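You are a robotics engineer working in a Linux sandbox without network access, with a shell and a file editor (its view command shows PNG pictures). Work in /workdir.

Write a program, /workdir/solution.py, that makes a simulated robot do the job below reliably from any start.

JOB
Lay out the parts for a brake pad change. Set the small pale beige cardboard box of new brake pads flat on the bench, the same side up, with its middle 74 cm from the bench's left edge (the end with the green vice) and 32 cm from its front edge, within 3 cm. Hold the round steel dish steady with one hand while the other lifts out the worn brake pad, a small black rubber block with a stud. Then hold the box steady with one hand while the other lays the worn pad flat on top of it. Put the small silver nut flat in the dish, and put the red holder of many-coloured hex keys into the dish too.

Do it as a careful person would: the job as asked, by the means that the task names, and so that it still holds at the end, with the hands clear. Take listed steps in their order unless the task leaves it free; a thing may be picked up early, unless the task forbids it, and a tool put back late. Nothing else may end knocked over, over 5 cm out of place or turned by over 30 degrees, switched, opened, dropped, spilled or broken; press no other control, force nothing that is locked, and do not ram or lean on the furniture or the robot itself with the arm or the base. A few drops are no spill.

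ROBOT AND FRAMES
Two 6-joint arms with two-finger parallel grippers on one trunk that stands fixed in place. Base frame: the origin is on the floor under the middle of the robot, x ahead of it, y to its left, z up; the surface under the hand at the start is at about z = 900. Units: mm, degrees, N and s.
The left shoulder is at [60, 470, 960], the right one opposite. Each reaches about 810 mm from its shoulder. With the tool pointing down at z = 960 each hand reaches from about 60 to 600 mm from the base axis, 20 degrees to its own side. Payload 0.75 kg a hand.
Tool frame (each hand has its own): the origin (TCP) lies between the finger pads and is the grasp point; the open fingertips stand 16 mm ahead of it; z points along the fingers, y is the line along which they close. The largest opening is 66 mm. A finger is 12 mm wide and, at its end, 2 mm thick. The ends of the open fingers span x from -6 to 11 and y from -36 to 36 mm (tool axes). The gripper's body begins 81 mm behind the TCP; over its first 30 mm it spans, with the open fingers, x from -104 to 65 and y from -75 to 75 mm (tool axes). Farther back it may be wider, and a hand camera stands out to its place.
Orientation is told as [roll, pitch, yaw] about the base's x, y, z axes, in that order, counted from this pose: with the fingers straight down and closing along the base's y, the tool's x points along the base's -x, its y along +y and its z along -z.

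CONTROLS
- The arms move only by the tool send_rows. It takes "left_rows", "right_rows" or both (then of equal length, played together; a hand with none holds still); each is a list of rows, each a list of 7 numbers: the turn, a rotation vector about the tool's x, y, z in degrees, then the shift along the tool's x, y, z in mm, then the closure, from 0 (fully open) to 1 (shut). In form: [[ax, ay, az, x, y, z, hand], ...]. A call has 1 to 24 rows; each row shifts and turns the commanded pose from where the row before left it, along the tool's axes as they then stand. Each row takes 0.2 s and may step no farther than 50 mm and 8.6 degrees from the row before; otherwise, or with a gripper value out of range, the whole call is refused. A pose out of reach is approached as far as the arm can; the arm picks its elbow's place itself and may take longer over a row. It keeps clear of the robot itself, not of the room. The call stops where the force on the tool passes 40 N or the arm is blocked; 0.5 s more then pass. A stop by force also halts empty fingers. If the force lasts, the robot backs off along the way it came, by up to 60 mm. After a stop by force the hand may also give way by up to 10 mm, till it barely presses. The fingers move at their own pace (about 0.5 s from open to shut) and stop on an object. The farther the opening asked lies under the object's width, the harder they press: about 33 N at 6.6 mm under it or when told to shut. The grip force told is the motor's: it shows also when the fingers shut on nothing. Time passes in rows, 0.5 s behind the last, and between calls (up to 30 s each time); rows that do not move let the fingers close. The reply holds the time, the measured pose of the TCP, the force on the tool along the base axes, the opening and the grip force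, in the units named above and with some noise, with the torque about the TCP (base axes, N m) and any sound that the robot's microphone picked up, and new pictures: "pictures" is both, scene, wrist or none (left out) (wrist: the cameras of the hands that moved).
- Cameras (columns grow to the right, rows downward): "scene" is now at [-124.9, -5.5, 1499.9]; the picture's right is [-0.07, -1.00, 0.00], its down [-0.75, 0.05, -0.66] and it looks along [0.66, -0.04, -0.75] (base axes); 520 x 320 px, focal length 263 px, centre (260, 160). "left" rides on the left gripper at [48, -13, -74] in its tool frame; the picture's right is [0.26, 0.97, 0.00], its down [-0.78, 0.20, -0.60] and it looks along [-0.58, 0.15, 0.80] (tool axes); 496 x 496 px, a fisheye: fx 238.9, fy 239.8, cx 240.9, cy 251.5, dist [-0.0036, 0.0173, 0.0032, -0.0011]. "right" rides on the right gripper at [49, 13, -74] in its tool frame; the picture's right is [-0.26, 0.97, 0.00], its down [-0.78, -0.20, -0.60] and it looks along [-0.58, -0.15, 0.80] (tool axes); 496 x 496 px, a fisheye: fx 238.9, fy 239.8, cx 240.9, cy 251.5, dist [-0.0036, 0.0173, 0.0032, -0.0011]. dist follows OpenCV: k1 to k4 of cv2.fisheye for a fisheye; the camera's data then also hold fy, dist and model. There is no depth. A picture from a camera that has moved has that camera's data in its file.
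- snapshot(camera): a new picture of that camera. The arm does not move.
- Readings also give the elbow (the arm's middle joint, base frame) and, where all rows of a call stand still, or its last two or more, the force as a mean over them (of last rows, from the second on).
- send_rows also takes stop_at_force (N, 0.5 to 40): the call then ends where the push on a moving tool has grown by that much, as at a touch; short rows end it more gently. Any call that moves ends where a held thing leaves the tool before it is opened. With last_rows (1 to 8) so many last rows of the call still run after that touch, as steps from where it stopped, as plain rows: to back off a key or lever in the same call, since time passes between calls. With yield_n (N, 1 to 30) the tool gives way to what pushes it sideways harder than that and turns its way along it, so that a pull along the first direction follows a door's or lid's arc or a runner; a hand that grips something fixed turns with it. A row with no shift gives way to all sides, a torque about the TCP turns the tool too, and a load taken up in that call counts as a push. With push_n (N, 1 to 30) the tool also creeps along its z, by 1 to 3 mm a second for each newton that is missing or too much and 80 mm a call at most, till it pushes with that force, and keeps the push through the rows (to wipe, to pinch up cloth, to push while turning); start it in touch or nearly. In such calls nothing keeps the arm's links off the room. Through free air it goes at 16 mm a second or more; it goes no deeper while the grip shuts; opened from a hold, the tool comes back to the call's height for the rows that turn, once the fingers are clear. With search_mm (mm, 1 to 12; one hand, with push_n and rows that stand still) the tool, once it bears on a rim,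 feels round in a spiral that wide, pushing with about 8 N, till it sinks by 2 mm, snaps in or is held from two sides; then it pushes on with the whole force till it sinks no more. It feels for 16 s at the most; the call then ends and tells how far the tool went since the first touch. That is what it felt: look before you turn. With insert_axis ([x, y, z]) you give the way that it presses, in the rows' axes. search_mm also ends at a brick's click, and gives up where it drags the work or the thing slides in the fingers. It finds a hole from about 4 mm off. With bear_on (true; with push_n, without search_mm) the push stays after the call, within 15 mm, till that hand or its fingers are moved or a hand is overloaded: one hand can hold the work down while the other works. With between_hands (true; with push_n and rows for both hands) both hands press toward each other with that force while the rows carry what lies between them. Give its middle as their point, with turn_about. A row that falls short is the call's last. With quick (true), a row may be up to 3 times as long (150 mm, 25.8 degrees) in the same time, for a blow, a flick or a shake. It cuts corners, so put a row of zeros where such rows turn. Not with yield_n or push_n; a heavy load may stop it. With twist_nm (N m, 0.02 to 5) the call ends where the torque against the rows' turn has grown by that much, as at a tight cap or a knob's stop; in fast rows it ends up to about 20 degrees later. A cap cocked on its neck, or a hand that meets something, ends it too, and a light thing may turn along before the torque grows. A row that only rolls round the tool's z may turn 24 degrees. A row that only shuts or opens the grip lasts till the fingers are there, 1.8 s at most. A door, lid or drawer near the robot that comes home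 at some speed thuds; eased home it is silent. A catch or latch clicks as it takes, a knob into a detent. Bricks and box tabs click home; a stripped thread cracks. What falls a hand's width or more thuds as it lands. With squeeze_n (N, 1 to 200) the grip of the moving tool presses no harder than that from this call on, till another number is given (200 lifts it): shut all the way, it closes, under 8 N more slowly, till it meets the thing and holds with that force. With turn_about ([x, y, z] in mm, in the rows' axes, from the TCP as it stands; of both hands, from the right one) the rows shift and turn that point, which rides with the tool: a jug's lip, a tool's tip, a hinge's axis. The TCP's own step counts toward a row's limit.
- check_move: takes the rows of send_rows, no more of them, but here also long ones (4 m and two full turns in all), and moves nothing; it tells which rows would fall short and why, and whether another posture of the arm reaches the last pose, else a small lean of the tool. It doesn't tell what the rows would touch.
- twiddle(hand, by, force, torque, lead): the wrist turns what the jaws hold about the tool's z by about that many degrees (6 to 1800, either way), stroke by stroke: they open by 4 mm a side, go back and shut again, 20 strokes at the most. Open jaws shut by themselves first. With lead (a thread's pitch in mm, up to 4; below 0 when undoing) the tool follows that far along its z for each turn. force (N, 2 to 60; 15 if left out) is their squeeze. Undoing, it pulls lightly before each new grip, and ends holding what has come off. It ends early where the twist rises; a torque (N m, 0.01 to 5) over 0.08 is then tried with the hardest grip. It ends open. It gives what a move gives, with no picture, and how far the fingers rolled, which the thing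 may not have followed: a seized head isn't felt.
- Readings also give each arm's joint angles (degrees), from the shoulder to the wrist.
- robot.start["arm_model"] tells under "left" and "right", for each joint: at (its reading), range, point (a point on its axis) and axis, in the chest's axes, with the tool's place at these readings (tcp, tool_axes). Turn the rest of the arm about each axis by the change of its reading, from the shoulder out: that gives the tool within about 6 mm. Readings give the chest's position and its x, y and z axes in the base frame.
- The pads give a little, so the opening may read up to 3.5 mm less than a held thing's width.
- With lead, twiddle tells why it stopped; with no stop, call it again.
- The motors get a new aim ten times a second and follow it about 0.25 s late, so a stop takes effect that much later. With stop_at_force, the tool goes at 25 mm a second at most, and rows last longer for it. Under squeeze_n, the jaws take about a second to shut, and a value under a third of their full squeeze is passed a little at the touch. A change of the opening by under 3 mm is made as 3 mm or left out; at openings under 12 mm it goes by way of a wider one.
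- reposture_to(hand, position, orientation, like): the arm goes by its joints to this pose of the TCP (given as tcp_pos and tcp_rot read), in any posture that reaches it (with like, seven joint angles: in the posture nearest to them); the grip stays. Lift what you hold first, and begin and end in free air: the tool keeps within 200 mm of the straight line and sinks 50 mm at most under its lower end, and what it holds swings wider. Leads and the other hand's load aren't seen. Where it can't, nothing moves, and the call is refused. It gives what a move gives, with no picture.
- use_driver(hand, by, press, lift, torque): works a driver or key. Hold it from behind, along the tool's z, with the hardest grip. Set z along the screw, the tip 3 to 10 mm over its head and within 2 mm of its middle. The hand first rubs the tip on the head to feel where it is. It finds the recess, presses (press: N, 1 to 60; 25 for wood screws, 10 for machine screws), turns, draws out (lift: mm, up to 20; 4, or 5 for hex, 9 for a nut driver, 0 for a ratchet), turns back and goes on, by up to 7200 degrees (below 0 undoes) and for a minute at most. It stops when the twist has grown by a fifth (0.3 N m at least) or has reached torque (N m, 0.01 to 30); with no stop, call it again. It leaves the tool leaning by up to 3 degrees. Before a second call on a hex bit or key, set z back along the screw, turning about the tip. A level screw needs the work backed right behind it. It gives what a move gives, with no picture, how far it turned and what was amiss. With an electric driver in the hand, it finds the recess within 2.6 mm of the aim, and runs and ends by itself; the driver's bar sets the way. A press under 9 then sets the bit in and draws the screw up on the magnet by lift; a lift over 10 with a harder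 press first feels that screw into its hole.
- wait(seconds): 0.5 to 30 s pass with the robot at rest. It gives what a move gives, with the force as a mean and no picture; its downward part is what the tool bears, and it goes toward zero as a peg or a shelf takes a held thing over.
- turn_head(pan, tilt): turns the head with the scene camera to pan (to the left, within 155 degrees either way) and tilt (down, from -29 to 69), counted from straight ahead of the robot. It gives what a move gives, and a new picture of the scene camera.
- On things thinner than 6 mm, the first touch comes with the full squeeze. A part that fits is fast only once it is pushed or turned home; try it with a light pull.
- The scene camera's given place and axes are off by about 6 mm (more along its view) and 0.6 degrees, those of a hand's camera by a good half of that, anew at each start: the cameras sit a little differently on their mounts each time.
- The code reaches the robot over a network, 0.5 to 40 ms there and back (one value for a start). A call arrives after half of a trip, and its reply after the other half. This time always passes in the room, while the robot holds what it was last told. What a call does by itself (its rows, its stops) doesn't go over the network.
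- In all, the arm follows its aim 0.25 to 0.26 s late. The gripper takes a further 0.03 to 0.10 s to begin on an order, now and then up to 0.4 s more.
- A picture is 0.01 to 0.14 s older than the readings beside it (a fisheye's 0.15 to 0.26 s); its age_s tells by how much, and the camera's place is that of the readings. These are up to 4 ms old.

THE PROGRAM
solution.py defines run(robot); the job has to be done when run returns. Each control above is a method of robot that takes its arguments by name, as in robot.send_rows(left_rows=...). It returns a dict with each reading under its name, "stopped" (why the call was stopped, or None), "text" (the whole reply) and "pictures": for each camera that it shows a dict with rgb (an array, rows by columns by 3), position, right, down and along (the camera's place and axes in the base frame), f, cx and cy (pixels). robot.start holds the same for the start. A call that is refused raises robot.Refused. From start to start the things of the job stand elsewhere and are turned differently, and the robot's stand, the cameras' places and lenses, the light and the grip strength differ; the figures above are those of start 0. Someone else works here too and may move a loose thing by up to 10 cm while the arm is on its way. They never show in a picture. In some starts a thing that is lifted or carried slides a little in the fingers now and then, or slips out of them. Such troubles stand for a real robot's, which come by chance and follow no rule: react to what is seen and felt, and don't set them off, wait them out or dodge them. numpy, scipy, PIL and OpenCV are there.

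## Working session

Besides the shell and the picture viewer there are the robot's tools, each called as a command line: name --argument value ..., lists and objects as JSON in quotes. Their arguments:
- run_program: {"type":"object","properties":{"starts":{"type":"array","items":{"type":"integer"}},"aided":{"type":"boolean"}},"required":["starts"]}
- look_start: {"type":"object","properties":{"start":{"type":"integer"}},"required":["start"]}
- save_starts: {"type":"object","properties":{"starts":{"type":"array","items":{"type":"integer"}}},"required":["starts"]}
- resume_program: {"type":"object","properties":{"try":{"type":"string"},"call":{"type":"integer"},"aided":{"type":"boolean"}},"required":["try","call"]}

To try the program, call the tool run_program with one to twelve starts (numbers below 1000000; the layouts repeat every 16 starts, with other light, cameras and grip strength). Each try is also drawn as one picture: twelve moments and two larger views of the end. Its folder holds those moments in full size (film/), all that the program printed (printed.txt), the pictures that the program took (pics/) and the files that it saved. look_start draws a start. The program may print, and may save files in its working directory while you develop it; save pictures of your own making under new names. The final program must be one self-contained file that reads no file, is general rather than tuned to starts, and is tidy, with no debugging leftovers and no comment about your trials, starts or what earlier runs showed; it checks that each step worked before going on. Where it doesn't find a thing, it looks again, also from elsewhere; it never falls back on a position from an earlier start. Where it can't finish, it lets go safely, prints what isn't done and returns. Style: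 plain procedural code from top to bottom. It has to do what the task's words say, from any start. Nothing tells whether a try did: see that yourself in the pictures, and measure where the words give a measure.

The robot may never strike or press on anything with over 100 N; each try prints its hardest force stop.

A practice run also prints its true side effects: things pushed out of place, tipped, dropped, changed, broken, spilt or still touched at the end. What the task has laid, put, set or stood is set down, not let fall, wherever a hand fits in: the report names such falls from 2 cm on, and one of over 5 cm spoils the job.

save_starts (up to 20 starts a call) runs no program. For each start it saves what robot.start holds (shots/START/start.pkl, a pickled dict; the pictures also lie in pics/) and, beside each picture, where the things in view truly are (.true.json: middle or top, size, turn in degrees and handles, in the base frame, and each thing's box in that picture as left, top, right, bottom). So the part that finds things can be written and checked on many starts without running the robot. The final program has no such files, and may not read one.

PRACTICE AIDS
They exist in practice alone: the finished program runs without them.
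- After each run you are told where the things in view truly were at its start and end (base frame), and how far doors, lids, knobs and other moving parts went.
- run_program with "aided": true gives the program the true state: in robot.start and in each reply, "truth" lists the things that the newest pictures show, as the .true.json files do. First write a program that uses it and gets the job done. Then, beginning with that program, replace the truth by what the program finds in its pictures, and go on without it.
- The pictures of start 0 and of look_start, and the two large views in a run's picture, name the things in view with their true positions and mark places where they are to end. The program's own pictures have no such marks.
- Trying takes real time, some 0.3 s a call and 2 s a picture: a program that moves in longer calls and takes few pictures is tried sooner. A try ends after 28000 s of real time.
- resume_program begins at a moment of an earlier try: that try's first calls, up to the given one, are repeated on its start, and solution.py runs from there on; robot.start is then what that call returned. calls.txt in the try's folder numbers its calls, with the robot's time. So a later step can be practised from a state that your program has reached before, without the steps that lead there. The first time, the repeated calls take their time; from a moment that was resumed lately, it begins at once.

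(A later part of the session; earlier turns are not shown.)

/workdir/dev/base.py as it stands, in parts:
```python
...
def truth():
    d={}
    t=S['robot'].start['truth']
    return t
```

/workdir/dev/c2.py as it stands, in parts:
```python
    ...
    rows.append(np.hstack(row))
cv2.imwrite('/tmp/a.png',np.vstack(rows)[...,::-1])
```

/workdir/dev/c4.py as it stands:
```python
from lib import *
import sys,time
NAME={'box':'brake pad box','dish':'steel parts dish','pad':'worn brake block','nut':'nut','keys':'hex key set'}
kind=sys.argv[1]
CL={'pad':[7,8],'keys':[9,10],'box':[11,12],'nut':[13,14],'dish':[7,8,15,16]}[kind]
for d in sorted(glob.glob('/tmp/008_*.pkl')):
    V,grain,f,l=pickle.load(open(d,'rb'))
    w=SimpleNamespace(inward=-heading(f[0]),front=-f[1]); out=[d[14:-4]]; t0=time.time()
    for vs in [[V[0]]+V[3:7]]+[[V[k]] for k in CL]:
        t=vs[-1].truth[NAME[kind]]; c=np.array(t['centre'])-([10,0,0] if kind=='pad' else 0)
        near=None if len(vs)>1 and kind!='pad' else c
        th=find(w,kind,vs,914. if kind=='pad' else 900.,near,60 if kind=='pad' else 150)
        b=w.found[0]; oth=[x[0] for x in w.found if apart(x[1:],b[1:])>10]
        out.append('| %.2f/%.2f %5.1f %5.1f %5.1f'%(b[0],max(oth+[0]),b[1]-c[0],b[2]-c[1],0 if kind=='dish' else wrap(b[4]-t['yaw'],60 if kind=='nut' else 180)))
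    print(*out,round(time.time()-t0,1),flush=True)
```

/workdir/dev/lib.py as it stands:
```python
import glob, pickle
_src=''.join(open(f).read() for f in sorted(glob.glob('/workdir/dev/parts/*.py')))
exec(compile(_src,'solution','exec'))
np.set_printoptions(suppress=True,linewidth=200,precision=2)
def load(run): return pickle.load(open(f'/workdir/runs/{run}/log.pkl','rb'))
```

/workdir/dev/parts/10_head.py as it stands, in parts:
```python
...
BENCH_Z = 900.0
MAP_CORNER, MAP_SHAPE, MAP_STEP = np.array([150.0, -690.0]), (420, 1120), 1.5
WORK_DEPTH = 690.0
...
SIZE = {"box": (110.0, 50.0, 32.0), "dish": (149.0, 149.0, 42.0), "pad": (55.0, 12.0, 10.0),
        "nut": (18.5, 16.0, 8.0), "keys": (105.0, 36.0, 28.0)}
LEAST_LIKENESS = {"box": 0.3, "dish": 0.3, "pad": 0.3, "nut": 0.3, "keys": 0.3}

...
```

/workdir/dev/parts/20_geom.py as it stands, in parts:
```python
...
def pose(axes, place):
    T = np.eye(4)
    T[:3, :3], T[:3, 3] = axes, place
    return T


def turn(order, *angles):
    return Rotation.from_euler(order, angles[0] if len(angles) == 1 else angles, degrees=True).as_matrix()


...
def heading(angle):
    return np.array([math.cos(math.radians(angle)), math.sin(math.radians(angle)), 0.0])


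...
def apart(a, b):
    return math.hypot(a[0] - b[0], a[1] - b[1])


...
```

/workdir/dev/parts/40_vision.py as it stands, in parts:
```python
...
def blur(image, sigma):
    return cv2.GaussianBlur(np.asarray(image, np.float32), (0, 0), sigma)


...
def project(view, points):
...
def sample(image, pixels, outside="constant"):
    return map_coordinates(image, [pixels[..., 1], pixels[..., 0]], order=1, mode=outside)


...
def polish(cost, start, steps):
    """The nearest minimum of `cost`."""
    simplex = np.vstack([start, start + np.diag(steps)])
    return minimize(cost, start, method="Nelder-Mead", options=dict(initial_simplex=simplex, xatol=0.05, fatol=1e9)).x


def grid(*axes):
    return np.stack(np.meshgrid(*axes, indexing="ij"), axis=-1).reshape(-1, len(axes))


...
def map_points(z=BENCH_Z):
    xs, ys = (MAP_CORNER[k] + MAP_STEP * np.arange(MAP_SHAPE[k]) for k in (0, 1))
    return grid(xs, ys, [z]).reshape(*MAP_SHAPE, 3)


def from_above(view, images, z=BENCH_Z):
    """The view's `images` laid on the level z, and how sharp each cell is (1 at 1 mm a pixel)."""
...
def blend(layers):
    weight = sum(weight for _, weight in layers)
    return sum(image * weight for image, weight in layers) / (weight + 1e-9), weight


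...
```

```bash
cd /workdir/dev; cat > parts/50_find.py <<'EOF'


# ---------------------------------------------------------------- finding the things

def new_thing(kind, x, y, z, yaw):
    """A thing of this kind, with the middle of its underside at x, y, z."""
    return SimpleNamespace(kind=kind, pose=pose(turn("z", yaw), [x, y, z]), place=np.array([x, y, z]), yaw=yaw)


def tints(view):
    """Log brightness, and how much greener and bluer each pixel is than wood that is as bright."""
    red, green, blue = cv2.split(np.log(blur(view.rgb, 0.8) + 6).astype(float))
    bench = view.wood & (view.clear > 0)
    levels = red[bench][::9]
    found = [red]
    for tint in (green - red, blue - red):
        usual = np.ones(len(levels), bool)
        for _ in range(4):
            curve = np.polyfit(levels[usual], tint[bench][::9][usual], 2)
            off = abs(tint[bench][::9] - np.polyval(curve, levels))
            usual = off < 3 * np.median(off)
        found.append(tint - np.polyval(curve, np.clip(red, *np.percentile(levels, [1, 99.9]))))
    return found


def cue(view, kind):
    """A picture in which this kind of thing is brighter, by 1 or more, than what lies around it."""
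    light, green, blue = tints(view)
    if kind == "box":
        return np.clip(np.minimum(green, 0.45 - np.maximum(green, 0.6 * abs(blue))) / 0.05, -0.5, 4)
    if kind == "keys":
        return np.clip((-green - 0.15) / 0.2, 0, 4)
    if kind == "pad":
        return (blur(light, 25) - light) / 0.3
    return blue / 0.1


def footprint(kind):
    length, width, _ = SIZE[kind]
    if kind in ("dish", "nut"):
        return np.array([heading(angle) for angle in range(0, 360, 6 if kind == "dish" else 60)]) * length / 2
    return np.array([[1, 1, 0], [-1, 1, 0], [-1, -1, 0], [1, -1, 0]]) * [length, width, 0] / 2


def outlines(kind, spots, eye):
    """Points around the silhouette that the thing shows to `eye`, for each x, y, z, yaw of `spots`.

    The sides of steel things mirror the bench, so only their tops count.
    """
    corners, (length, _, height) = footprint(kind), SIZE[kind]
    steel = kind in ("dish", "nut")
    start = np.einsum("hij,nj->hni", turn("z", spots[:, 3:]).reshape(-1, 3, 3), corners) + spots[:, None, :3]
    side = np.roll(start, -1, axis=1) - start
    facing = (np.cross(side, eye - start)[..., 2] < 0) & (not steel)
    rise = np.where(facing, 0.0, height)[..., None] * [0, 0, 1]
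    points, ways = [], []
    for k, span in enumerate(np.linalg.norm(side[0], axis=1)):
        pieces = [(start[:, k] + rise[:, k], side[:, k], span)]
        if not steel:
            pieces.append((start[:, k] + rise[:, k - 1], rise[:, k] - rise[:, k - 1], height))
        for first, way, span in pieces:
            count = max(1, round(2 * span / math.sqrt(length)))
            points += [first + way * (n + 0.5) / count for n in range(count)]
            ways += [way / count] * count
    return np.stack(points, axis=1), np.stack(ways, axis=1)


def likeness(kind, spots, views, cues, gap):
    """How well the silhouette stands out, from -1 to 1, at each of `spots`; `gap` mm to each side are compared."""
    total, weight, whole = 0.0, 0.0, 0.0
    for view, image in zip(views, cues):
        points, ways = outlines(kind, spots, view.pose[:3, 3])
        at = project(view, points)
        along = project(view, points + ways) - at
        span = np.linalg.norm(along, axis=-1) + 1e-9
        pixel = view.focal[0] / np.linalg.norm(points - view.pose[:3, 3], axis=-1)
        out = along[..., ::-1] * [-1, 1] * (np.maximum(gap * pixel, 1.3) / span)[..., None]
        seen = span * pixel**2 * sample(view.clear, at + out) * sample(view.clear, at - out)
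        total += (seen * np.tanh(sample(image, at - out) - sample(image, at + out))).sum(axis=1)
        weight += seen.sum(axis=1)
        whole = np.maximum(whole, (span * pixel**2).sum(axis=1))
    return total / np.maximum(weight, 0.6 * whole)


def likely_spots(kind, views, cues, z, allowed):
    """Rough places and turns at which the cues, seen from above, look most like the thing."""
    _, width, height = SIZE[kind]
    layers = [from_above(view, [np.clip(image, 0, 1.5)], z + 0.7 * height) for view, image in zip(views, cues)]
    image, weight = blend([(image, sharp**3) for image, sharp in layers])
    image = np.where(weight > 0, image, 0.4).astype(np.float32)
    band = 2 * round(min(0.4 * width, 12) / MAP_STEP) + 1
    half = round(SIZE[kind][0] / 2 / MAP_STEP) + band + 4
    yaws = [0] if kind in ("dish", "nut") else np.arange(0, 180, 12)
    fits = []
    for yaw in yaws:
        corners = (footprint(kind) @ turn("z", yaw).T)[:, 1::-1] / MAP_STEP + half
        inside = cv2.fillConvexPoly(np.zeros((2 * half + 1,) * 2, np.float32), np.int32(corners.round()), 1)
        around = cv2.dilate(inside, cv2.getStructuringElement(cv2.MORPH_ELLIPSE, (2 * band + 1,) * 2)) - inside
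        fits.append(cv2.filter2D(image, -1, inside / inside.sum() - around / around.sum()))
    best = np.where(allowed & (weight > 0), np.max(fits, axis=0), 0)
    peaks = (best > 0.1) & (best == cv2.dilate(best, np.ones((2 * band + 1,) * 2)))
    spots = np.column_stack([map_points(z)[peaks], np.take(yaws, np.argmax(fits, axis=0)[peaks])])
    return spots[np.argsort(-best[peaks])[:12 if kind == "nut" else 4]]


def fit(kind, spot, views, cues):
    """The spot near `spot`, on its level, at which the silhouette stands out best."""
    step = min(6.0, SIZE[kind][1] / 6)
    around = np.arange(-4, 5) * step
    spots = spot + grid(around, around, [0], {"dish": [0], "nut": [-20, 0, 20]}.get(kind, [-14, -7, 0, 7, 14]))
    spot = spots[np.argmax(likeness(kind, spots, views, cues, step))]
    for gap in (step / 2, 0.8):
        flat = polish(lambda at: -likeness(kind, np.insert(at, 2, spot[2])[None], views, cues, gap)[0],
                      spot[[0, 1, 3]], [gap + 1, gap + 1, 5])
        spot = np.insert(flat, 2, spot[2])
    return spot


def find(w, kind, views, z=BENCH_Z, near=None, within=150.0):
    """The thing of this kind on the level z, if the views show it; with `near`, only close to that place."""
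    cues = [cue(view, kind) for view in views]
    points = map_points()
    allowed = (points @ w.inward > w.front) & (points[..., 0] < WORK_DEPTH) & (abs(points[..., 1]) < 560)
    if near is not None:
        allowed &= np.linalg.norm(points[..., :2] - near[:2], axis=-1) < within
    spots = [fit(kind, spot, views, cues) for spot in likely_spots(kind, views, cues, z, allowed)]
    found = [(likeness(kind, spot[None], views, cues, 1.5)[0], *spot) for spot in spots]
    w.found = sorted(found, reverse=True)
    score, *spot = max(found, default=(0,))
    return new_thing(kind, *spot) if score > LEAST_LIKENESS[kind] else None
EOF
sed -i 's/b=w.found\[0\]/b=(w.found+[(0,0,0,0,0)])[0]/' c4.py
cat > runfind.sh <<'EOF'
for k in "$@"; do echo $k; done | xargs -P 2 -I{} sh -c 'OMP_NUM_THREADS=1 python3 c4.py {} > /tmp/{}.txt 2>/tmp/{}.err'
for k in "$@"; do echo == $k; tail -n 12 /tmp/$k.txt; tail -n 3 /tmp/$k.err; done
EOF
sh runfind.sh box keys dish nut
```

```text
== box
10 | 0.69/0.30  -3.1  -0.1   0.5 | 0.89/0.58  -3.4   0.1   0.2 | 0.92/0.31  -3.7  -0.6   0.4 9.3
12 | 0.89/0.84 -198.3 -172.3   0.8 | 0.94/0.22  -2.5  -4.8  -0.2 | 0.95/0.20  -2.4  -4.9  -0.2 8.5
13 | 0.70/0.38  -1.7  -4.1  -0.3 | 0.84/0.23  -2.4  -4.3  -0.4 | 0.86/0.07  -2.5  -4.7  -0.2 7.8
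14 | 0.85/0.27  -1.6  -2.1   0.2 | 0.92/0.31  -1.4  -1.9  -0.3 | 0.92/0.16  -1.7  -2.2   0.2 8.3
15 | 0.66/0.40   1.9   0.6   0.1 | 0.83/0.18  -0.6   1.5   0.2 | 0.88/0.15  -0.7   1.4   0.2 8.4
2 | 0.72/0.50   0.4  -1.7  -0.5 | 0.90/0.18   0.4  -0.2  -0.5 | 0.92/0.12   0.1  -0.6  -0.5 8.2
20 | 0.85/0.26  -1.7   1.1  -0.3 | 0.91/0.14  -1.7   1.7  -0.0 | 0.94/0.11  -1.8   1.2  -0.0 7.8
27 | 0.88/0.41   0.8  -2.2  -0.0 | 0.94/0.13   1.0  -2.2  -0.2 | 0.86/0.27   0.9 -12.7   0.4 8.6
5 | 0.83/0.28   0.7   0.6  -0.1 | 0.90/0.32   0.7   0.8   0.1 | 0.94/0.57   1.0   0.6  -0.2 9.1
7 | 0.77/0.20   1.3  -4.6  -0.3 | 0.92/0.22   1.6  -4.1  -0.3 | 0.92/0.19   1.3  -4.2  -0.1 8.5
8 | 0.88/0.38  -3.8   1.4   0.4 | 0.97/0.00  -3.4   1.0   0.3 | 0.98/0.00  -3.3   0.9   0.3 7.7
9 | 0.72/0.43  -2.1  -2.0   0.2 | 0.94/0.24  -2.0  -1.9   0.2 | 0.98/0.18  -1.8  -2.3  -0.0 8.8
== keys
10 | 0.62/0.32  -0.3   1.9   0.4 | 0.75/0.09  -1.8   4.5   0.2 | 0.75/0.00  -1.7   3.8   0.2 8.3
12 | 0.53/0.25  -0.0   1.2   0.4 | 0.74/0.00  -0.9   0.3   0.6 | 0.76/0.00  -0.9   0.4   0.2 8.5
13 | 0.54/0.16   0.7  -2.0  -0.5 | 0.75/0.33  -0.3  -1.8  -0.2 | 0.77/0.00  -0.8  -1.7   0.1 7.6
14 | 0.47/0.18   2.5  -0.1  -0.2 | 0.76/0.33   1.8  -0.3   0.1 | 0.80/0.00   1.2  -0.2   0.1 7.3
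15 | 0.65/0.18   3.6   0.7  -0.6 | 0.77/0.33   3.0   1.0   0.0 | 0.80/0.34   2.3   1.1   0.0 7.5
2 | 0.53/0.27   2.9   1.6  -1.6 | 0.76/0.00   1.2   0.9  -0.1 | 0.79/0.00   0.4   0.6  -0.3 7.0
20 | 0.71/0.17   1.2  -4.3   1.2 | 0.76/0.48  -2.1  -0.5  -0.1 | 0.78/0.17  -1.6  -1.8  -0.1 7.3
27 | 0.68/0.18   5.1  -3.1  -0.7 | 0.78/0.38   3.9  -2.5   0.0 | 0.81/0.19   3.3  -2.4   0.1 7.7
5 | 0.53/0.17   2.8  -0.4   1.6 | 0.72/0.10   1.4   4.1   0.5 | 0.73/0.16   1.6   2.2   0.8 7.4
7 | 0.69/0.24   3.3  -2.6  -1.0 | 0.77/0.00   2.7  -1.4   0.1 | 0.79/0.00   2.1  -1.5   0.1 7.7
8 | 0.73/0.16  -0.3  -0.7   0.4 | 0.78/0.00  -0.4   0.6   0.3 | 0.80/0.17  -0.3   0.2   0.2 7.5
9 | 0.57/0.18   1.7  -1.9   0.6 | 0.77/0.00   1.5  -2.1   0.2 | 0.80/0.31   0.9  -1.7   0.1 7.7
== dish
10 | 0.37/0.35 271.3 -439.4   0.0 | 0.89/0.28  -3.9   1.2   0.0 | 0.97/0.49  -2.3   1.1   0.0 | 0.34/0.26   8.2 -50.9   0.0 | 0.37/0.35  11.5 -43.3   0.0 7.2
12 | 0.78/0.42  -2.5  -2.4   0.0 | 0.95/0.30  -2.6  -2.1   0.0 | 0.88/0.43  -2.8  -4.7   0.0 | 0.79/0.26  -2.0  -2.6   0.0 | 0.41/0.30  30.9 -41.6   0.0 6.7
13 | 0.88/0.40  -2.5  -1.6   0.0 | 0.31/0.24 -148.9  13.3   0.0 | 0.86/0.45  -6.0  -3.6   0.0 | 0.80/0.27  -2.4  -1.7   0.0 | 0.38/0.34  35.1 -39.7   0.0 7.2
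14 | 0.82/0.50  -1.6  -0.3   0.0 | 0.30/0.26 -125.6  18.5   0.0 | 0.92/0.46  -1.1  -1.2   0.0 | 0.25/0.19  30.3 -66.4   0.0 | 0.82/0.33  -0.8  -0.4   0.0 7.1
15 | 0.77/0.32  -1.2   1.8   0.0 | 0.67/0.25  -1.1   0.5   0.0 | 0.93/0.15  -0.7   1.6   0.0 | 0.28/0.28  74.4 -19.8   0.0 | 0.33/0.31  40.2 -37.2   0.0 6.1
2 | 0.79/0.41  -1.8   0.9   0.0 | 0.31/0.29 -71.7  -9.2   0.0 | 0.88/0.52  -2.4  -1.2   0.0 | 0.82/0.24  -0.3   0.5   0.0 | 0.88/0.36  -0.9   0.8   0.0 7.0
20 | 0.45/0.25 298.8 -498.5   0.0 | 0.64/0.28  -0.5  -2.1   0.0 | 0.83/0.29  -2.5  -2.3   0.0 | 0.70/0.21  -3.2   1.1   0.0 | 0.39/0.34  34.7 -39.7   0.0 6.5
27 | 0.38/0.20 294.9 -501.5   0.0 | 0.73/0.38   0.1  -3.4   0.0 | 0.92/0.41   0.0  -2.6   0.0 | 0.68/0.29   2.4  -1.5   0.0 | 0.28/0.24  39.0 -43.4   0.0 6.8
5 | 0.73/0.28  -1.0   1.5   0.0 | 0.75/0.42   0.0   0.0   0.0 | 0.92/0.36  -0.1   0.7   0.0 | 0.80/0.19   0.3   1.5   0.0 | 0.83/0.31   1.1   1.9   0.0 6.2
7 | 0.78/0.32   0.4  -2.4   0.0 | 0.84/0.30  -0.3  -3.5   0.0 | 0.98/0.35   2.8  -1.0   0.0 | 0.43/0.27   4.7   3.8   0.0 | 0.39/0.34  11.3 -51.5   0.0 6.4
8 | 0.39/0.23 217.6 692.6   0.0 | 0.64/0.37  -1.4  -3.2   0.0 | 0.91/0.35  -3.0  -1.4   0.0 | 0.38/0.34   6.3 -52.7   0.0 | 0.48/0.34  34.3 -40.0   0.0 6.4
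9 | 0.75/0.41  -2.6  -1.0   0.0 | 0.89/0.36  -2.3  -1.6   0.0 | 0.91/0.28  -2.1  -1.1   0.0 | 0.27/0.18  15.5 -55.0   0.0 | 0.36/0.34  29.8 -43.9   0.0 6.5
== nut
10 | 0.93/0.88  60.8 -340.1 -25.1 | 0.89/0.53  -4.9   1.8   8.7 | 0.74/0.54 -72.6 -101.6  -6.7 9.3
12 | 0.94/0.83  40.7 -367.9  22.3 | 0.86/0.46  -4.7  -4.2   7.0 | 0.84/0.50  -3.3  -4.9   1.7 9.0
13 | 0.96/0.91 197.4 -541.5 -10.8 | 0.93/0.64  -1.4  -2.7  -2.2 | 0.89/0.62  -2.6  -2.4  -1.3 8.5
14 | 0.92/0.89 111.2 -222.2 -28.1 | 0.93/0.76  -1.6  -0.0  15.5 | 0.98/0.50  -1.3  -0.9   0.2 8.7
15 | 0.90/0.77  28.4 -274.7  14.6 | 0.88/0.40  -2.2   2.0   1.0 | 0.84/0.58  -2.1   2.3   0.8 8.4
2 | 0.97/0.83 212.1 -277.6  -4.6 | 0.87/0.82  -0.9   1.7  12.5 | 0.99/0.62   0.3   1.1   0.3 8.6
20 | 0.98/0.90 217.0 -409.4  -3.0 | 0.55/0.50 -75.0  37.9   8.8 | 0.65/0.62 -74.4 -81.5 -24.4 8.3
27 | 0.93/0.92   0.4  -3.0  10.0 | 0.90/0.55  -0.4  -1.9  -5.7 | 0.71/0.68 -93.6 -86.5  12.1 8.8
5 | 0.91/0.91 266.2 -664.2   4.1 | 0.92/0.61   1.1   1.1 -11.5 | 0.91/0.60   0.5   1.6   0.5 8.3
7 | 0.99/0.89 168.2 -288.8  -0.7 | 0.88/0.67   0.8  -2.3   1.0 | 0.93/0.66   1.5  -2.7   1.4 8.7
8 | 0.97/0.97 171.5 -242.9 -22.2 | 0.83/0.77  -4.7   1.2  -4.9 | 0.69/0.64  44.1 -139.0 -19.1 9.0
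9 | 0.87/0.87   0.2  -2.7  27.0 | 0.91/0.59  -1.4  -2.2  10.8 | 0.95/0.66  -3.1  -2.3   0.4 8.5
```

```bash
cd /workdir/dev; python3 - <<'EOF'
p='parts/50_find.py'
s=open(p).read()
s=s.replace('''    layers = [from_above(view, [np.clip(image, 0, 1.5)], z + 0.7 * height) for view, image in zip(views, cues)]
''','''    level = z + height * (1 if kind in STEEL else 0.7)
    layers = [from_above(view, [np.clip(image, -0.5, 2)], level) for view, image in zip(views, cues)]
''')
s=s.replace('''        around = cv2.dilate(inside, cv2.getStructuringElement(cv2.MORPH_ELLIPSE, (2 * band + 1,) * 2)) - inside
''','''        inside, around = inside - cv2.erode(inside, disc), cv2.dilate(inside, disc) - inside
''')
s=s.replace('''    band = 2 * round(min(0.4 * width, 12) / MAP_STEP) + 1
''','''    band = round((8 if kind in STEEL or kind == "pad" else 20) / MAP_STEP)
    disc = cv2.getStructuringElement(cv2.MORPH_ELLIPSE, (2 * band + 1,) * 2)
''')
s=s.replace('''    _, width, height = SIZE[kind]
    level''','''    length, _, height = SIZE[kind]
    level''').replace('round(SIZE[kind][0] / 2 / MAP_STEP)','round(length / 2 / MAP_STEP)')
s=s.replace('''cv2.dilate(best, np.ones((2 * band + 1,) * 2)))''','''cv2.dilate(best, disc, iterations=2))''')
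s=s.replace('''    steel = kind in ("dish", "nut")
''','').replace('(not steel)','(kind not in STEEL)').replace('if not steel:','if kind not in STEEL:').replace('kind in ("dish", "nut")','kind in STEEL')
open(p,'w').write(s)
p='parts/10_head.py'
s=open(p).read()
s=s.replace('LEAST_LIKENESS =','STEEL = ("dish", "nut")\nLEAST_LIKENESS =')
open(p,'w').write(s)
EOF
cat > c5.py <<'EOF'
from lib import *
rows=[];S=100
for d in sorted(glob.glob('/tmp/008_*.pkl')):
    V,grain,f,l=pickle.load(open(d,'rb'))
    w=SimpleNamespace(inward=-heading(f[0]),front=-f[1]); row=[]
    for vs,n in (([V[0]]+V[3:7],7),([V[13]],4),([V[14]],4)):
        c=np.array(vs[-1].truth['nut']['centre'])
        find(w,'nut',vs,900.,None if len(vs)>1 else c)
        for b in (w.found+[None]*9)[:n]:
            if b is None: row.append(np.zeros((S,S,3),np.uint8)); continue
            p=np.array([b[1],b[2],908.]); v=max(vs,key=lambda v:sample(v.clear,project(v,p[None]))[0]/np.linalg.norm(p-v.pose[:3,3]))
            uv=project(v,p); r=30*v.focal[0]/np.linalg.norm(p-v.pose[:3,3]); g=np.linspace(-r,r,S); X,Y=np.meshgrid(uv[0]+g,uv[1]+g)
            im=cv2.remap(v.rgb,X.astype(np.float32),Y.astype(np.float32),cv2.INTER_LINEAR).astype(np.uint8)
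            cv2.putText(im,'%.2f'%b[0],(2,14),0,0.5,(0,255,0) if apart(p,c)<9 else (0,255,255),1); row.append(im)
    rows.append(np.hstack(row))
cv2.imwrite('/tmp/a.png',np.vstack(rows)[...,::-1])
EOF
(OMP_NUM_THREADS=1 python3 c5.py 2>&1 | tail -5) & sh runfind.sh dish; wait
```

```text
== dish
10 | 0.71/0.35  -4.3   1.7   0.0 | 0.89/0.25  -3.8   1.1   0.0 | 0.97/0.20  -2.2   1.1   0.0 | 0.34/0.33   8.3 -50.8   0.0 | 0.74/0.35  -2.8   2.1   0.0 7.4
12 | 0.78/0.33  -2.5  -2.5   0.0 | 0.95/0.33  -2.6  -2.2   0.0 | 0.88/0.34  -2.7  -4.7   0.0 | 0.33/0.27   0.7   9.1   0.0 | 0.42/0.36  34.4 -40.4   0.0 6.7
13 | 0.88/0.40  -2.5  -1.6   0.0 | 0.24/0.23 -115.2  50.4   0.0 | 0.86/0.14  -6.0  -3.6   0.0 | 0.32/0.19   0.5   8.6   0.0 | 0.77/0.33  -3.2  -1.8   0.0 7.3
14 | 0.82/0.35  -1.6  -0.4   0.0 | 0.24/0.23 -131.6  -3.8   0.0 | 0.92/0.34  -1.1  -1.2   0.0 | 0.45/0.37   2.4   2.4   0.0 | 0.82/0.40  -0.8  -0.4   0.0 8.0
15 | 0.77/0.28  -1.2   1.8   0.0 | 0.67/0.25  -1.1   0.6   0.0 | 0.93/0.40  -0.8   1.5   0.0 | 0.39/0.28   2.6   7.3   0.0 | 0.34/0.31  71.1 -11.4   0.0 7.0
2 | 0.79/0.35  -1.8   0.9   0.0 | 0.31/0.24 -71.5  -1.6   0.0 | 0.88/0.42  -2.2  -1.4   0.0 | 0.82/0.23  -0.3   0.6   0.0 | 0.36/0.34 -121.3 -17.4   0.0 7.3
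20 | 0.36/0.34 272.3 -448.2   0.0 | 0.60/0.29  -3.5  -1.7   0.0 | 0.83/0.23  -2.5  -2.3   0.0 | 0.70/0.20  -2.7   1.1   0.0 | 0.24/0.23 -120.2  -9.9   0.0 7.2
27 | 0.26/0.26 -106.3 -464.5   0.0 | 0.73/0.30   0.1  -3.3   0.0 | 0.92/0.10   0.0  -2.6   0.0 | 0.68/0.27   2.2  -1.6   0.0 | 0.78/0.34   0.4  -2.5   0.0 7.6
5 | 0.73/0.32  -1.1   1.5   0.0 | 0.74/0.42   0.0   0.1   0.0 | 0.91/0.22  -0.1   0.8   0.0 | 0.80/0.28   0.3   1.5   0.0 | 0.83/0.34   1.1   1.9   0.0 7.1
7 | 0.78/0.33   0.4  -2.4   0.0 | 0.84/0.32  -0.3  -3.6   0.0 | 0.97/0.35   2.7  -0.9   0.0 | 0.73/0.34   1.3  -2.5   0.0 | 0.32/0.29   5.5   7.8   0.0 7.6
8 | 0.39/0.29 217.6 692.6   0.0 | 0.64/0.24  -1.3  -3.2   0.0 | 0.91/0.35  -3.0  -1.4   0.0 | 0.75/0.37  -1.1   0.5   0.0 | 0.47/0.35  34.3 -40.0   0.0 6.9
9 | 0.75/0.31  -2.6  -0.9   0.0 | 0.89/0.27  -2.3  -1.6   0.0 | 0.92/0.26  -2.2  -1.1   0.0 | 0.69/0.23  -2.0  -0.4   0.0 | 0.34/0.33 -124.3 -15.5   0.0 7.8
```

View /tmp/a.png

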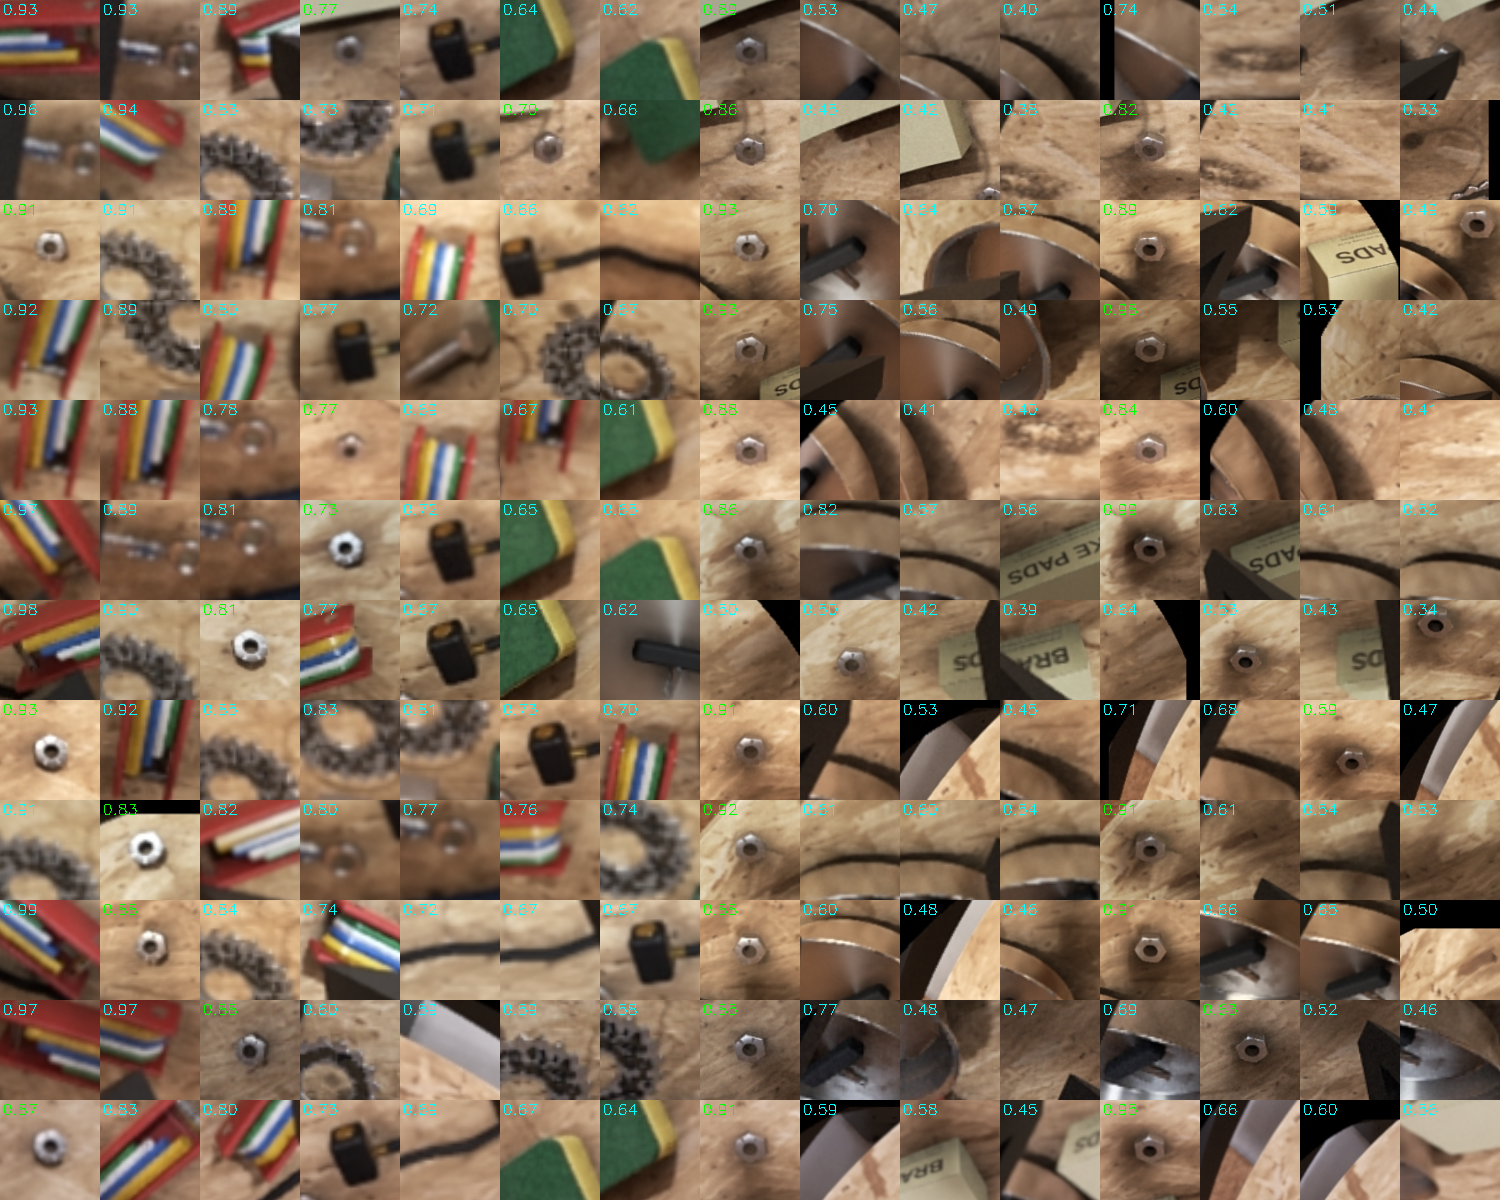

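```bash
cd /workdir/dev; python3 - <<'EOF'
p='parts/50_find.py'
s=open(p).read()
a=s.index('def likely_spots'); 
s=s[:a]+'''def likely_spots(kind, views, cues, z, allowed):
    """Rough places and turns at which the cues, seen from above, have the thing's outline."""
    length, _, height = SIZE[kind]
    level, soft = (z + height, 1.0) if kind in STEEL else (z + 0.7 * height, 0.1 * height)
    layers = []
    for view, image in zip(views, cues):
        image, sharp = from_above(view, [image], level)
        slope = np.array(np.gradient(blur(image, soft))) * 2.5 * soft
        slope *= cv2.erode(np.uint8(sharp > 0.2), np.ones((5, 5))) / np.sqrt(1 + (slope**2).sum(axis=0))
        layers.append((slope, sharp**3))
    slope, _ = blend(layers)
    inflow = -np.float32(np.gradient(slope[0], axis=0) + np.gradient(slope[1], axis=1))
    half = round(0.6 * length / MAP_STEP) + 2
    yaws = [0] if kind in STEEL else np.arange(0, 180, 10)
    fits = []
    for yaw in yaws:
        corners = (footprint(kind) @ turn("z", yaw).T)[:, 1::-1] / MAP_STEP + half
        inside = cv2.fillConvexPoly(np.zeros((2 * half + 1,) * 2, np.float32), np.int32(corners.round()), 1)
        fits.append(cv2.filter2D(inflow, -1, inside))
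    best = np.where(allowed, np.max(fits, axis=0), 0)
    peaks = (best > 0) & (best == cv2.dilate(best, np.ones((15, 15))))
    spots = np.column_stack([map_points(z)[peaks], np.take(yaws, np.argmax(fits, axis=0)[peaks])])
    return spots[np.argsort(-best[peaks])[:25 if kind == "nut" else 5]]


def fit(kind, spot, views, cues):
    """The spot near `spot`, on its level, at which the silhouette stands out best."""
    step = 1.0 if kind in STEEL else SIZE[kind][2] / 6
    around = np.arange(-3, 4) * step
    spots = spot + grid(around, around, [0], {"dish": [0], "nut": [-20, 0, 20]}.get(kind, [-10, -5, 0, 5, 10]))
    spot = spots[np.argmax(likeness(kind, spots, views, cues, max(step, 2)))]
    for gap in (2.5, 0.8) if step > 2 else (0.8,):
        flat = polish(lambda at: -likeness(kind, np.insert(at, 2, spot[2])[None], views, cues, gap)[0],
                      spot[[0, 1, 3]], [gap + 1, gap + 1, 5])
        spot = np.insert(flat, 2, spot[2])
    return spot


def nut_marks(spot, views):
    """From 0 to 1: how far the spot has a dark hole in its middle and bare wood around it."""
    ring = np.array([heading(angle) for angle in range(0, 360, 15)])
    top = spot[:3] + [0, 0, SIZE["nut"][2]]
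    hole, bare, weight = 0.0, 0.0, 1e-12
    for view in views:
        light, green, blue = view.tints
        middle, face, beside = (project(view, top + radius * ring) for radius in (2.0, 6.3, 16.0))
        seen = sample(view.clear, beside).mean() * sample(view.clear, face).mean()
        seen /= np.linalg.norm(top - view.pose[:3, 3])**4
        hole += seen * np.tanh((sample(light, face) - sample(light, middle)) / 0.2).mean()
        bare += seen * np.mean((abs(sample(green, beside)) < 0.12) & (abs(sample(blue, beside)) < 0.22))
        weight += seen
    return np.clip(0.6 + 0.6 * hole / weight, 0, 1) * min(1.0, bare / weight / 0.8)**2


def find(w, kind, views, z=BENCH_Z, near=None, within=150.0):
    """The thing of this kind on the level z, if the views show it; with `near`, only close to that place."""
    def allowed(points):
        on_top = (points @ w.inward > w.front + 8) & (points[..., 0] < WORK_DEPTH) & (abs(points[..., 1]) < 560)
        return on_top if near is None else on_top & (np.linalg.norm(points[..., :2] - near[:2], axis=-1) < within)

    cues = [cue(view, kind) for view in views]
    spots = likely_spots(kind, views, cues, z, allowed(map_points()))
    if kind == "nut":
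        spots = sorted(spots, key=lambda spot: -nut_marks(spot, views))[:6]
    found = []
    for spot in spots:
        spot = fit(kind, spot, views, cues)
        score = likeness(kind, spot[None], views, cues, 1.5)[0] * allowed(spot[:3])
        found.append((score * nut_marks(spot, views) if kind == "nut" else score, *spot))
    w.found = sorted(found, reverse=True)
    score, *spot = max(found, default=(0,))
    return new_thing(kind, *spot) if score > LEAST_LIKENESS[kind] else None
'''
s=s.replace('light, green, blue = tints(view)','light, green, blue = view.tints')
open(p,'w').write(s)
for p in ('c4.py','c5.py'):
    s=open(p).read()
    s=s.replace("open(d,'rb'))\n","open(d,'rb'))\n    for v in V: v.tints=tints(v)\n")
    open(p,'w').write(s)
EOF
sh runfind.sh dish nut box keys pad
```

```text
== dish
10 | 0.71/0.35  -4.3   1.8   0.0 | 0.88/0.29  -3.7   1.2   0.0 | 0.96/0.45  -2.0   0.5   0.0 | 0.75/0.28  -3.3   1.6   0.0 | 0.74/0.35  -2.8   2.1   0.0 5.3
12 | 0.78/0.34  -2.5  -2.2   0.0 | 0.95/0.26  -2.7  -2.2   0.0 | 0.88/0.38  -2.6  -4.8   0.0 | 0.79/0.28  -2.0  -2.6   0.0 | 0.75/0.41  -2.7  -2.3   0.0 4.8
13 | 0.88/0.33  -2.7  -1.6   0.0 | 0.57/0.37  -4.3  -1.5   0.0 | 0.86/0.44  -6.0  -3.6   0.0 | 0.80/0.31  -2.4  -1.8   0.0 | 0.77/0.45  -3.2  -1.8   0.0 4.3
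14 | 0.82/0.27  -1.6  -0.4   0.0 | 0.59/0.30  -1.9  -0.8   0.0 | 0.92/0.41  -1.1  -1.2   0.0 | 0.75/0.35  -1.5  -0.4   0.0 | 0.82/0.40  -0.8  -0.5   0.0 4.5
15 | 0.77/0.34  -1.4   1.9   0.0 | 0.67/0.22  -1.1   0.5   0.0 | 0.93/0.41  -0.8   1.5   0.0 | 0.76/0.28   0.3   1.9   0.0 | 0.84/0.36   0.1   2.6   0.0 4.4
2 | 0.79/0.35  -1.9   1.0   0.0 | 0.75/0.34  -2.0   0.3   0.0 | 0.89/0.42  -2.8  -1.3   0.0 | 0.82/0.28  -0.3   0.5   0.0 | 0.88/0.32  -0.8   0.8   0.0 4.8
20 | 0.53/0.35  -4.8  -0.0   0.0 | 0.60/0.27  -3.3  -2.1   0.0 | 0.82/0.42  -2.5  -2.3   0.0 | 0.70/0.27  -3.5   1.0   0.0 | 0.73/0.29  -3.4   0.8   0.0 4.3
27 | 0.67/0.33  -0.9  -1.7   0.0 | 0.73/0.45   0.1  -3.4   0.0 | 0.92/0.33   0.0  -2.6   0.0 | 0.68/0.30   0.4  -1.9   0.0 | 0.78/0.32   0.5  -2.4   0.0 4.5
5 | 0.73/0.32  -1.0   1.5   0.0 | 0.75/0.42  -0.0   0.1   0.0 | 0.90/0.35   0.0   0.8   0.0 | 0.80/0.27   0.3   1.5   0.0 | 0.82/0.28   0.6   1.9   0.0 4.5
7 | 0.78/0.27   0.4  -2.3   0.0 | 0.84/0.30  -0.3  -3.6   0.0 | 0.98/0.41   2.8  -0.9   0.0 | 0.73/0.30   1.1  -2.5   0.0 | 0.78/0.44   0.9  -2.3   0.0 4.4
8 | 0.45/0.39  -5.2  -0.6   0.0 | 0.66/0.30  -3.6  -2.1   0.0 | 0.91/0.25  -3.1  -1.5   0.0 | 0.74/0.37  -1.2   0.5   0.0 | 0.85/0.47  -2.6  -0.0   0.0 4.4
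9 | 0.75/0.37  -2.6  -0.9   0.0 | 0.89/0.27  -2.3  -1.6   0.0 | 0.92/0.35  -2.1  -1.1   0.0 | 0.69/0.25  -2.0  -0.5   0.0 | 0.73/0.33  -2.1  -0.6   0.0 4.3
== nut
10 | 0.77/0.49  -5.3   1.8   0.6 | 0.89/0.21  -5.0   1.8   7.5 | 0.49/0.25 142.1   9.3  13.8 3.4
12 | 0.70/0.67  -3.8  -4.7  19.0 | 0.88/0.32  -4.8  -4.4 -13.8 | 0.84/0.28  -3.3  -4.9   1.7 2.8
13 | 0.91/0.68  -0.9  -3.2 -28.1 | 0.94/0.57  -1.6  -3.2  19.5 | 0.84/0.26  -3.1  -2.6  23.3 2.7
14 | 0.89/0.72  -0.8  -0.7  29.6 | 0.93/0.38  -1.6  -0.0  15.5 | 0.68/0.20  -1.3  -0.9   0.2 2.7
15 | 0.76/0.72  -1.8   1.5 -25.4 | 0.88/0.30  -2.2   2.0  -2.2 | 0.84/0.34  -2.0   2.3  -0.1 2.8
2 | 0.79/0.64 277.6 -571.8  -1.6 | 0.87/0.47  -1.2   1.7 -27.8 | 0.97/0.25   0.3   1.1   0.3 3.0
20 | 0.79/0.72  -1.3  -0.3   0.6 | 0.87/0.22  -2.7   1.7  27.7 | 0.82/0.22  -3.8   2.2   9.1 2.8
27 | 0.93/0.80   0.4  -3.0  10.0 | 0.91/0.25  -0.6  -1.7 -26.6 | 0.73/0.25  -0.5  -1.8  -2.0 3.0
5 | 0.74/0.61   3.2   3.3 -13.0 | 0.92/0.29   1.1   1.1 -11.6 | 0.90/0.28   0.3   1.7  12.7 2.9
7 | 0.90/0.75   0.7  -2.2 -11.4 | 0.88/0.42   0.8  -2.3   1.0 | 0.93/0.45   1.5  -2.7   1.4 2.9
8 | 0.90/0.54  -2.2  -0.2  29.8 | 0.85/0.26  -4.7   1.1 -30.0 | 0.68/0.22  -2.8   0.8   8.8 3.0
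9 | 0.87/0.66   0.2  -2.7  27.0 | 0.92/0.25  -1.2  -1.7  -7.0 | 0.95/0.26  -3.1  -2.3   0.3 3.1
== box
10 | 0.69/0.37  -3.1  -0.1   0.5 | 0.89/0.58  -3.4   0.1   0.1 | 0.92/0.35  -3.7  -0.6   0.4 9.4
12 | 0.84/0.47  -2.4  -5.0  -0.1 | 0.94/0.61  -2.6  -4.8  -0.2 | 0.95/0.46  -2.3  -5.0  -0.2 8.7
13 | 0.70/0.41  -1.7  -4.1  -0.3 | 0.84/0.36  -2.4  -4.3  -0.4 | 0.68/0.50  -2.5  -2.1  -0.2 9.0
14 | 0.85/0.27  -1.6  -2.1   0.2 | 0.92/0.40  -1.3  -1.8  -0.3 | 0.92/0.37  -1.7  -2.2   0.2 9.2
15 | 0.66/0.46   1.9   0.6   0.1 | 0.83/0.46  -0.6   1.5   0.1 | 0.88/0.47  -0.7   1.4   0.2 8.7
2 | 0.72/0.46   0.4  -1.7  -0.5 | 0.90/0.51   0.4  -0.2  -0.5 | 0.92/0.58   0.1  -0.6  -0.5 9.2
20 | 0.85/0.29  -1.7   1.0  -0.3 | 0.91/0.41  -1.7   1.7  -0.0 | 0.94/0.44  -1.9   1.2  -0.1 8.4
27 | 0.88/0.45   0.8  -2.2  -0.1 | 0.94/0.43   0.9  -2.2  -0.2 | 0.91/0.41   1.0  -2.4   0.2 9.3
5 | 0.83/0.46   0.7   0.7  -0.1 | 0.90/0.35   0.7   0.9   0.1 | 0.94/0.30   1.0   0.6  -0.2 9.1
7 | 0.77/0.32   1.3  -4.5  -0.3 | 0.92/0.61   1.6  -4.1  -0.3 | 0.92/0.62   1.3  -4.2  -0.1 9.1
8 | 0.88/0.33  -3.7   1.4   0.4 | 0.97/0.39  -3.4   1.0   0.3 | 0.98/0.48  -3.2   0.9   0.4 9.3
9 | 0.72/0.39  -2.1  -2.0   0.2 | 0.94/0.57  -1.9  -1.9   0.2 | 0.98/0.51  -1.8  -2.3   0.0 9.3
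== keys
10 | 0.62/0.40  -0.3   1.9   0.4 | 0.75/0.36  -1.9   4.5   0.2 | 0.75/0.32  -1.7   3.8   0.2 10.5
12 | 0.53/0.30   0.0   1.2   0.4 | 0.74/0.33  -0.9   0.3   0.6 | 0.76/0.32  -0.9   0.4   0.2 10.8
13 | 0.54/0.34   0.7  -2.1  -0.5 | 0.75/0.40  -0.4  -1.8  -0.2 | 0.77/0.42  -0.8  -1.7   0.1 9.9
14 | 0.47/0.36   2.5  -0.1  -0.2 | 0.76/0.33   1.8  -0.3   0.0 | 0.79/0.35   1.2  -0.2   0.1 10.6
15 | 0.65/0.37   3.6   0.7  -0.6 | 0.77/0.33   3.0   1.0   0.0 | 0.80/0.34   2.4   1.1   0.0 10.1
2 | 0.53/0.39   2.9   1.6  -1.7 | 0.76/0.35   1.2   0.9  -0.1 | 0.79/0.41   0.4   0.6  -0.3 9.7
20 | 0.71/0.42   1.2  -4.3   1.2 | 0.76/0.49  -2.1  -0.5  -0.1 | 0.78/0.52  -1.6  -1.8  -0.1 10.4
27 | 0.68/0.38   5.1  -3.1  -0.7 | 0.78/0.39   3.9  -2.5   0.0 | 0.81/0.44   3.4  -2.4   0.1 10.1
5 | 0.53/0.36   2.8  -0.4   1.6 | 0.72/0.27   1.4   4.0   0.5 | 0.73/0.41   1.6   2.1   0.8 9.9
7 | 0.36/0.29  50.7   8.2 -85.1 | 0.77/0.38   2.7  -1.4   0.1 | 0.79/0.44   2.1  -1.4   0.1 11.2
8 | 0.49/0.36  40.0  27.8 -87.1 | 0.78/0.38  -0.4   0.6   0.3 | 0.80/0.40  -0.3   0.2   0.3 10.8
9 | 0.57/0.28   1.7  -1.9   0.6 | 0.77/0.40   1.5  -2.1   0.2 | 0.80/0.44   0.9  -1.7   0.1 10.8
== pad
10 | 0.77/0.00  -2.5   1.3   0.2 | 0.80/0.39  -2.6   2.2   0.5 | 0.74/0.51  -2.2   2.8   1.0 9.1
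12 | 0.80/0.00  -1.9  -2.5   0.3 | 0.83/0.32  -2.2  -1.0   0.1 | 0.78/0.53  -4.0  -1.7   0.5 8.7
13 | 0.77/0.18  -2.5  -2.5   0.6 | 0.78/0.00  -2.9  -0.8   0.5 | 0.75/0.30  -6.0   0.1   0.3 9.5
14 | 0.77/0.44  -0.6  -0.2  -0.3 | 0.81/0.00  -0.5   0.1   0.6 | 0.70/0.50  -0.6   0.1   0.8 8.4
15 | 0.81/0.00   0.3   1.0   0.3 | 0.86/0.35   0.3   1.8   0.1 | 0.83/0.48   0.2  -0.3  -0.0 9.4
2 | 0.80/0.17  -0.1  -0.2  -0.2 | 0.83/0.00  -0.4   0.8  -0.1 | 0.82/0.49  -1.3   0.8   0.1 8.9
20 | 0.89/0.00  -1.8  -0.7   0.2 | 0.88/0.00  -2.3  -0.4   0.2 | 0.85/0.42  -1.7  -0.6   0.0 8.9
27 | 0.84/0.00   1.7  -2.8   0.3 | 0.85/0.37   1.5  -1.8   0.3 | 0.82/0.29   0.7  -1.0   0.3 9.0
5 | 0.84/0.00   1.2   0.8   0.3 | 0.86/0.36   1.2   1.7   0.2 | 0.84/0.38   0.3  -0.3  -0.9 9.0
7 | 0.89/0.00   1.7  -3.4   0.2 | 0.90/0.33   0.9  -2.3   0.1 | 0.84/0.49   3.0  -0.6  -0.3 8.9
8 | 0.90/0.00  -2.0  -1.2   0.7 | 0.94/0.37  -2.1  -0.9   0.1 | 0.90/0.30  -2.2   0.4   0.1 8.9
9 | 0.86/0.00  -1.2  -1.6   0.5 | 0.87/0.33  -1.5  -0.4   0.1 | 0.84/0.50  -1.5  -0.1  -0.0 9.2
```

```bash
cd /workdir/dev; python3 - <<'EOF'
p='parts/50_find.py'
s=open(p).read()
s=s.replace('''        slope = np.array(np.gradient(''','''        if kind == "keys":
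            image = cv2.morphologyEx(image, cv2.MORPH_CLOSE, cv2.getStructuringElement(cv2.MORPH_ELLIPSE, (29, 29)))
        slope = np.array(np.gradient(''')
open(p,'w').write(s)
EOF
sed -i 's/V\[3:7\],7),(\[V\[13\]\],4),(\[V\[14\]\],4)/V[3:7],5),([V[13]],2),([V[14]],2)/; s/S=100/S=120/' c5.py
(OMP_NUM_THREADS=1 python3 c5.py 2>&1 | tail -5) & sh runfind.sh keys | cut -c1-35; wait
```

```text
== keys
10 | 0.62/0.40  -0.3   1.9   0.4 | 
12 | 0.53/0.26   0.0   1.2   0.4 | 
13 | 0.54/0.18   0.7  -2.1  -0.6 | 
14 | 0.47/0.19   2.6  -0.0  -0.2 | 
15 | 0.65/0.20   3.6   0.7  -0.6 | 
2 | 0.53/0.27   2.9   1.6  -1.6 | 0
20 | 0.71/0.41   1.2  -4.3   1.2 | 
27 | 0.68/0.21   5.1  -3.1  -0.7 | 
5 | 0.53/0.30   2.8  -0.4   1.6 | 0
7 | 0.69/0.36   3.3  -2.6  -1.0 | 0
8 | 0.73/0.49  -0.3  -0.7   0.3 | 0
9 | 0.57/0.34   1.7  -1.9   0.6 | 0
```

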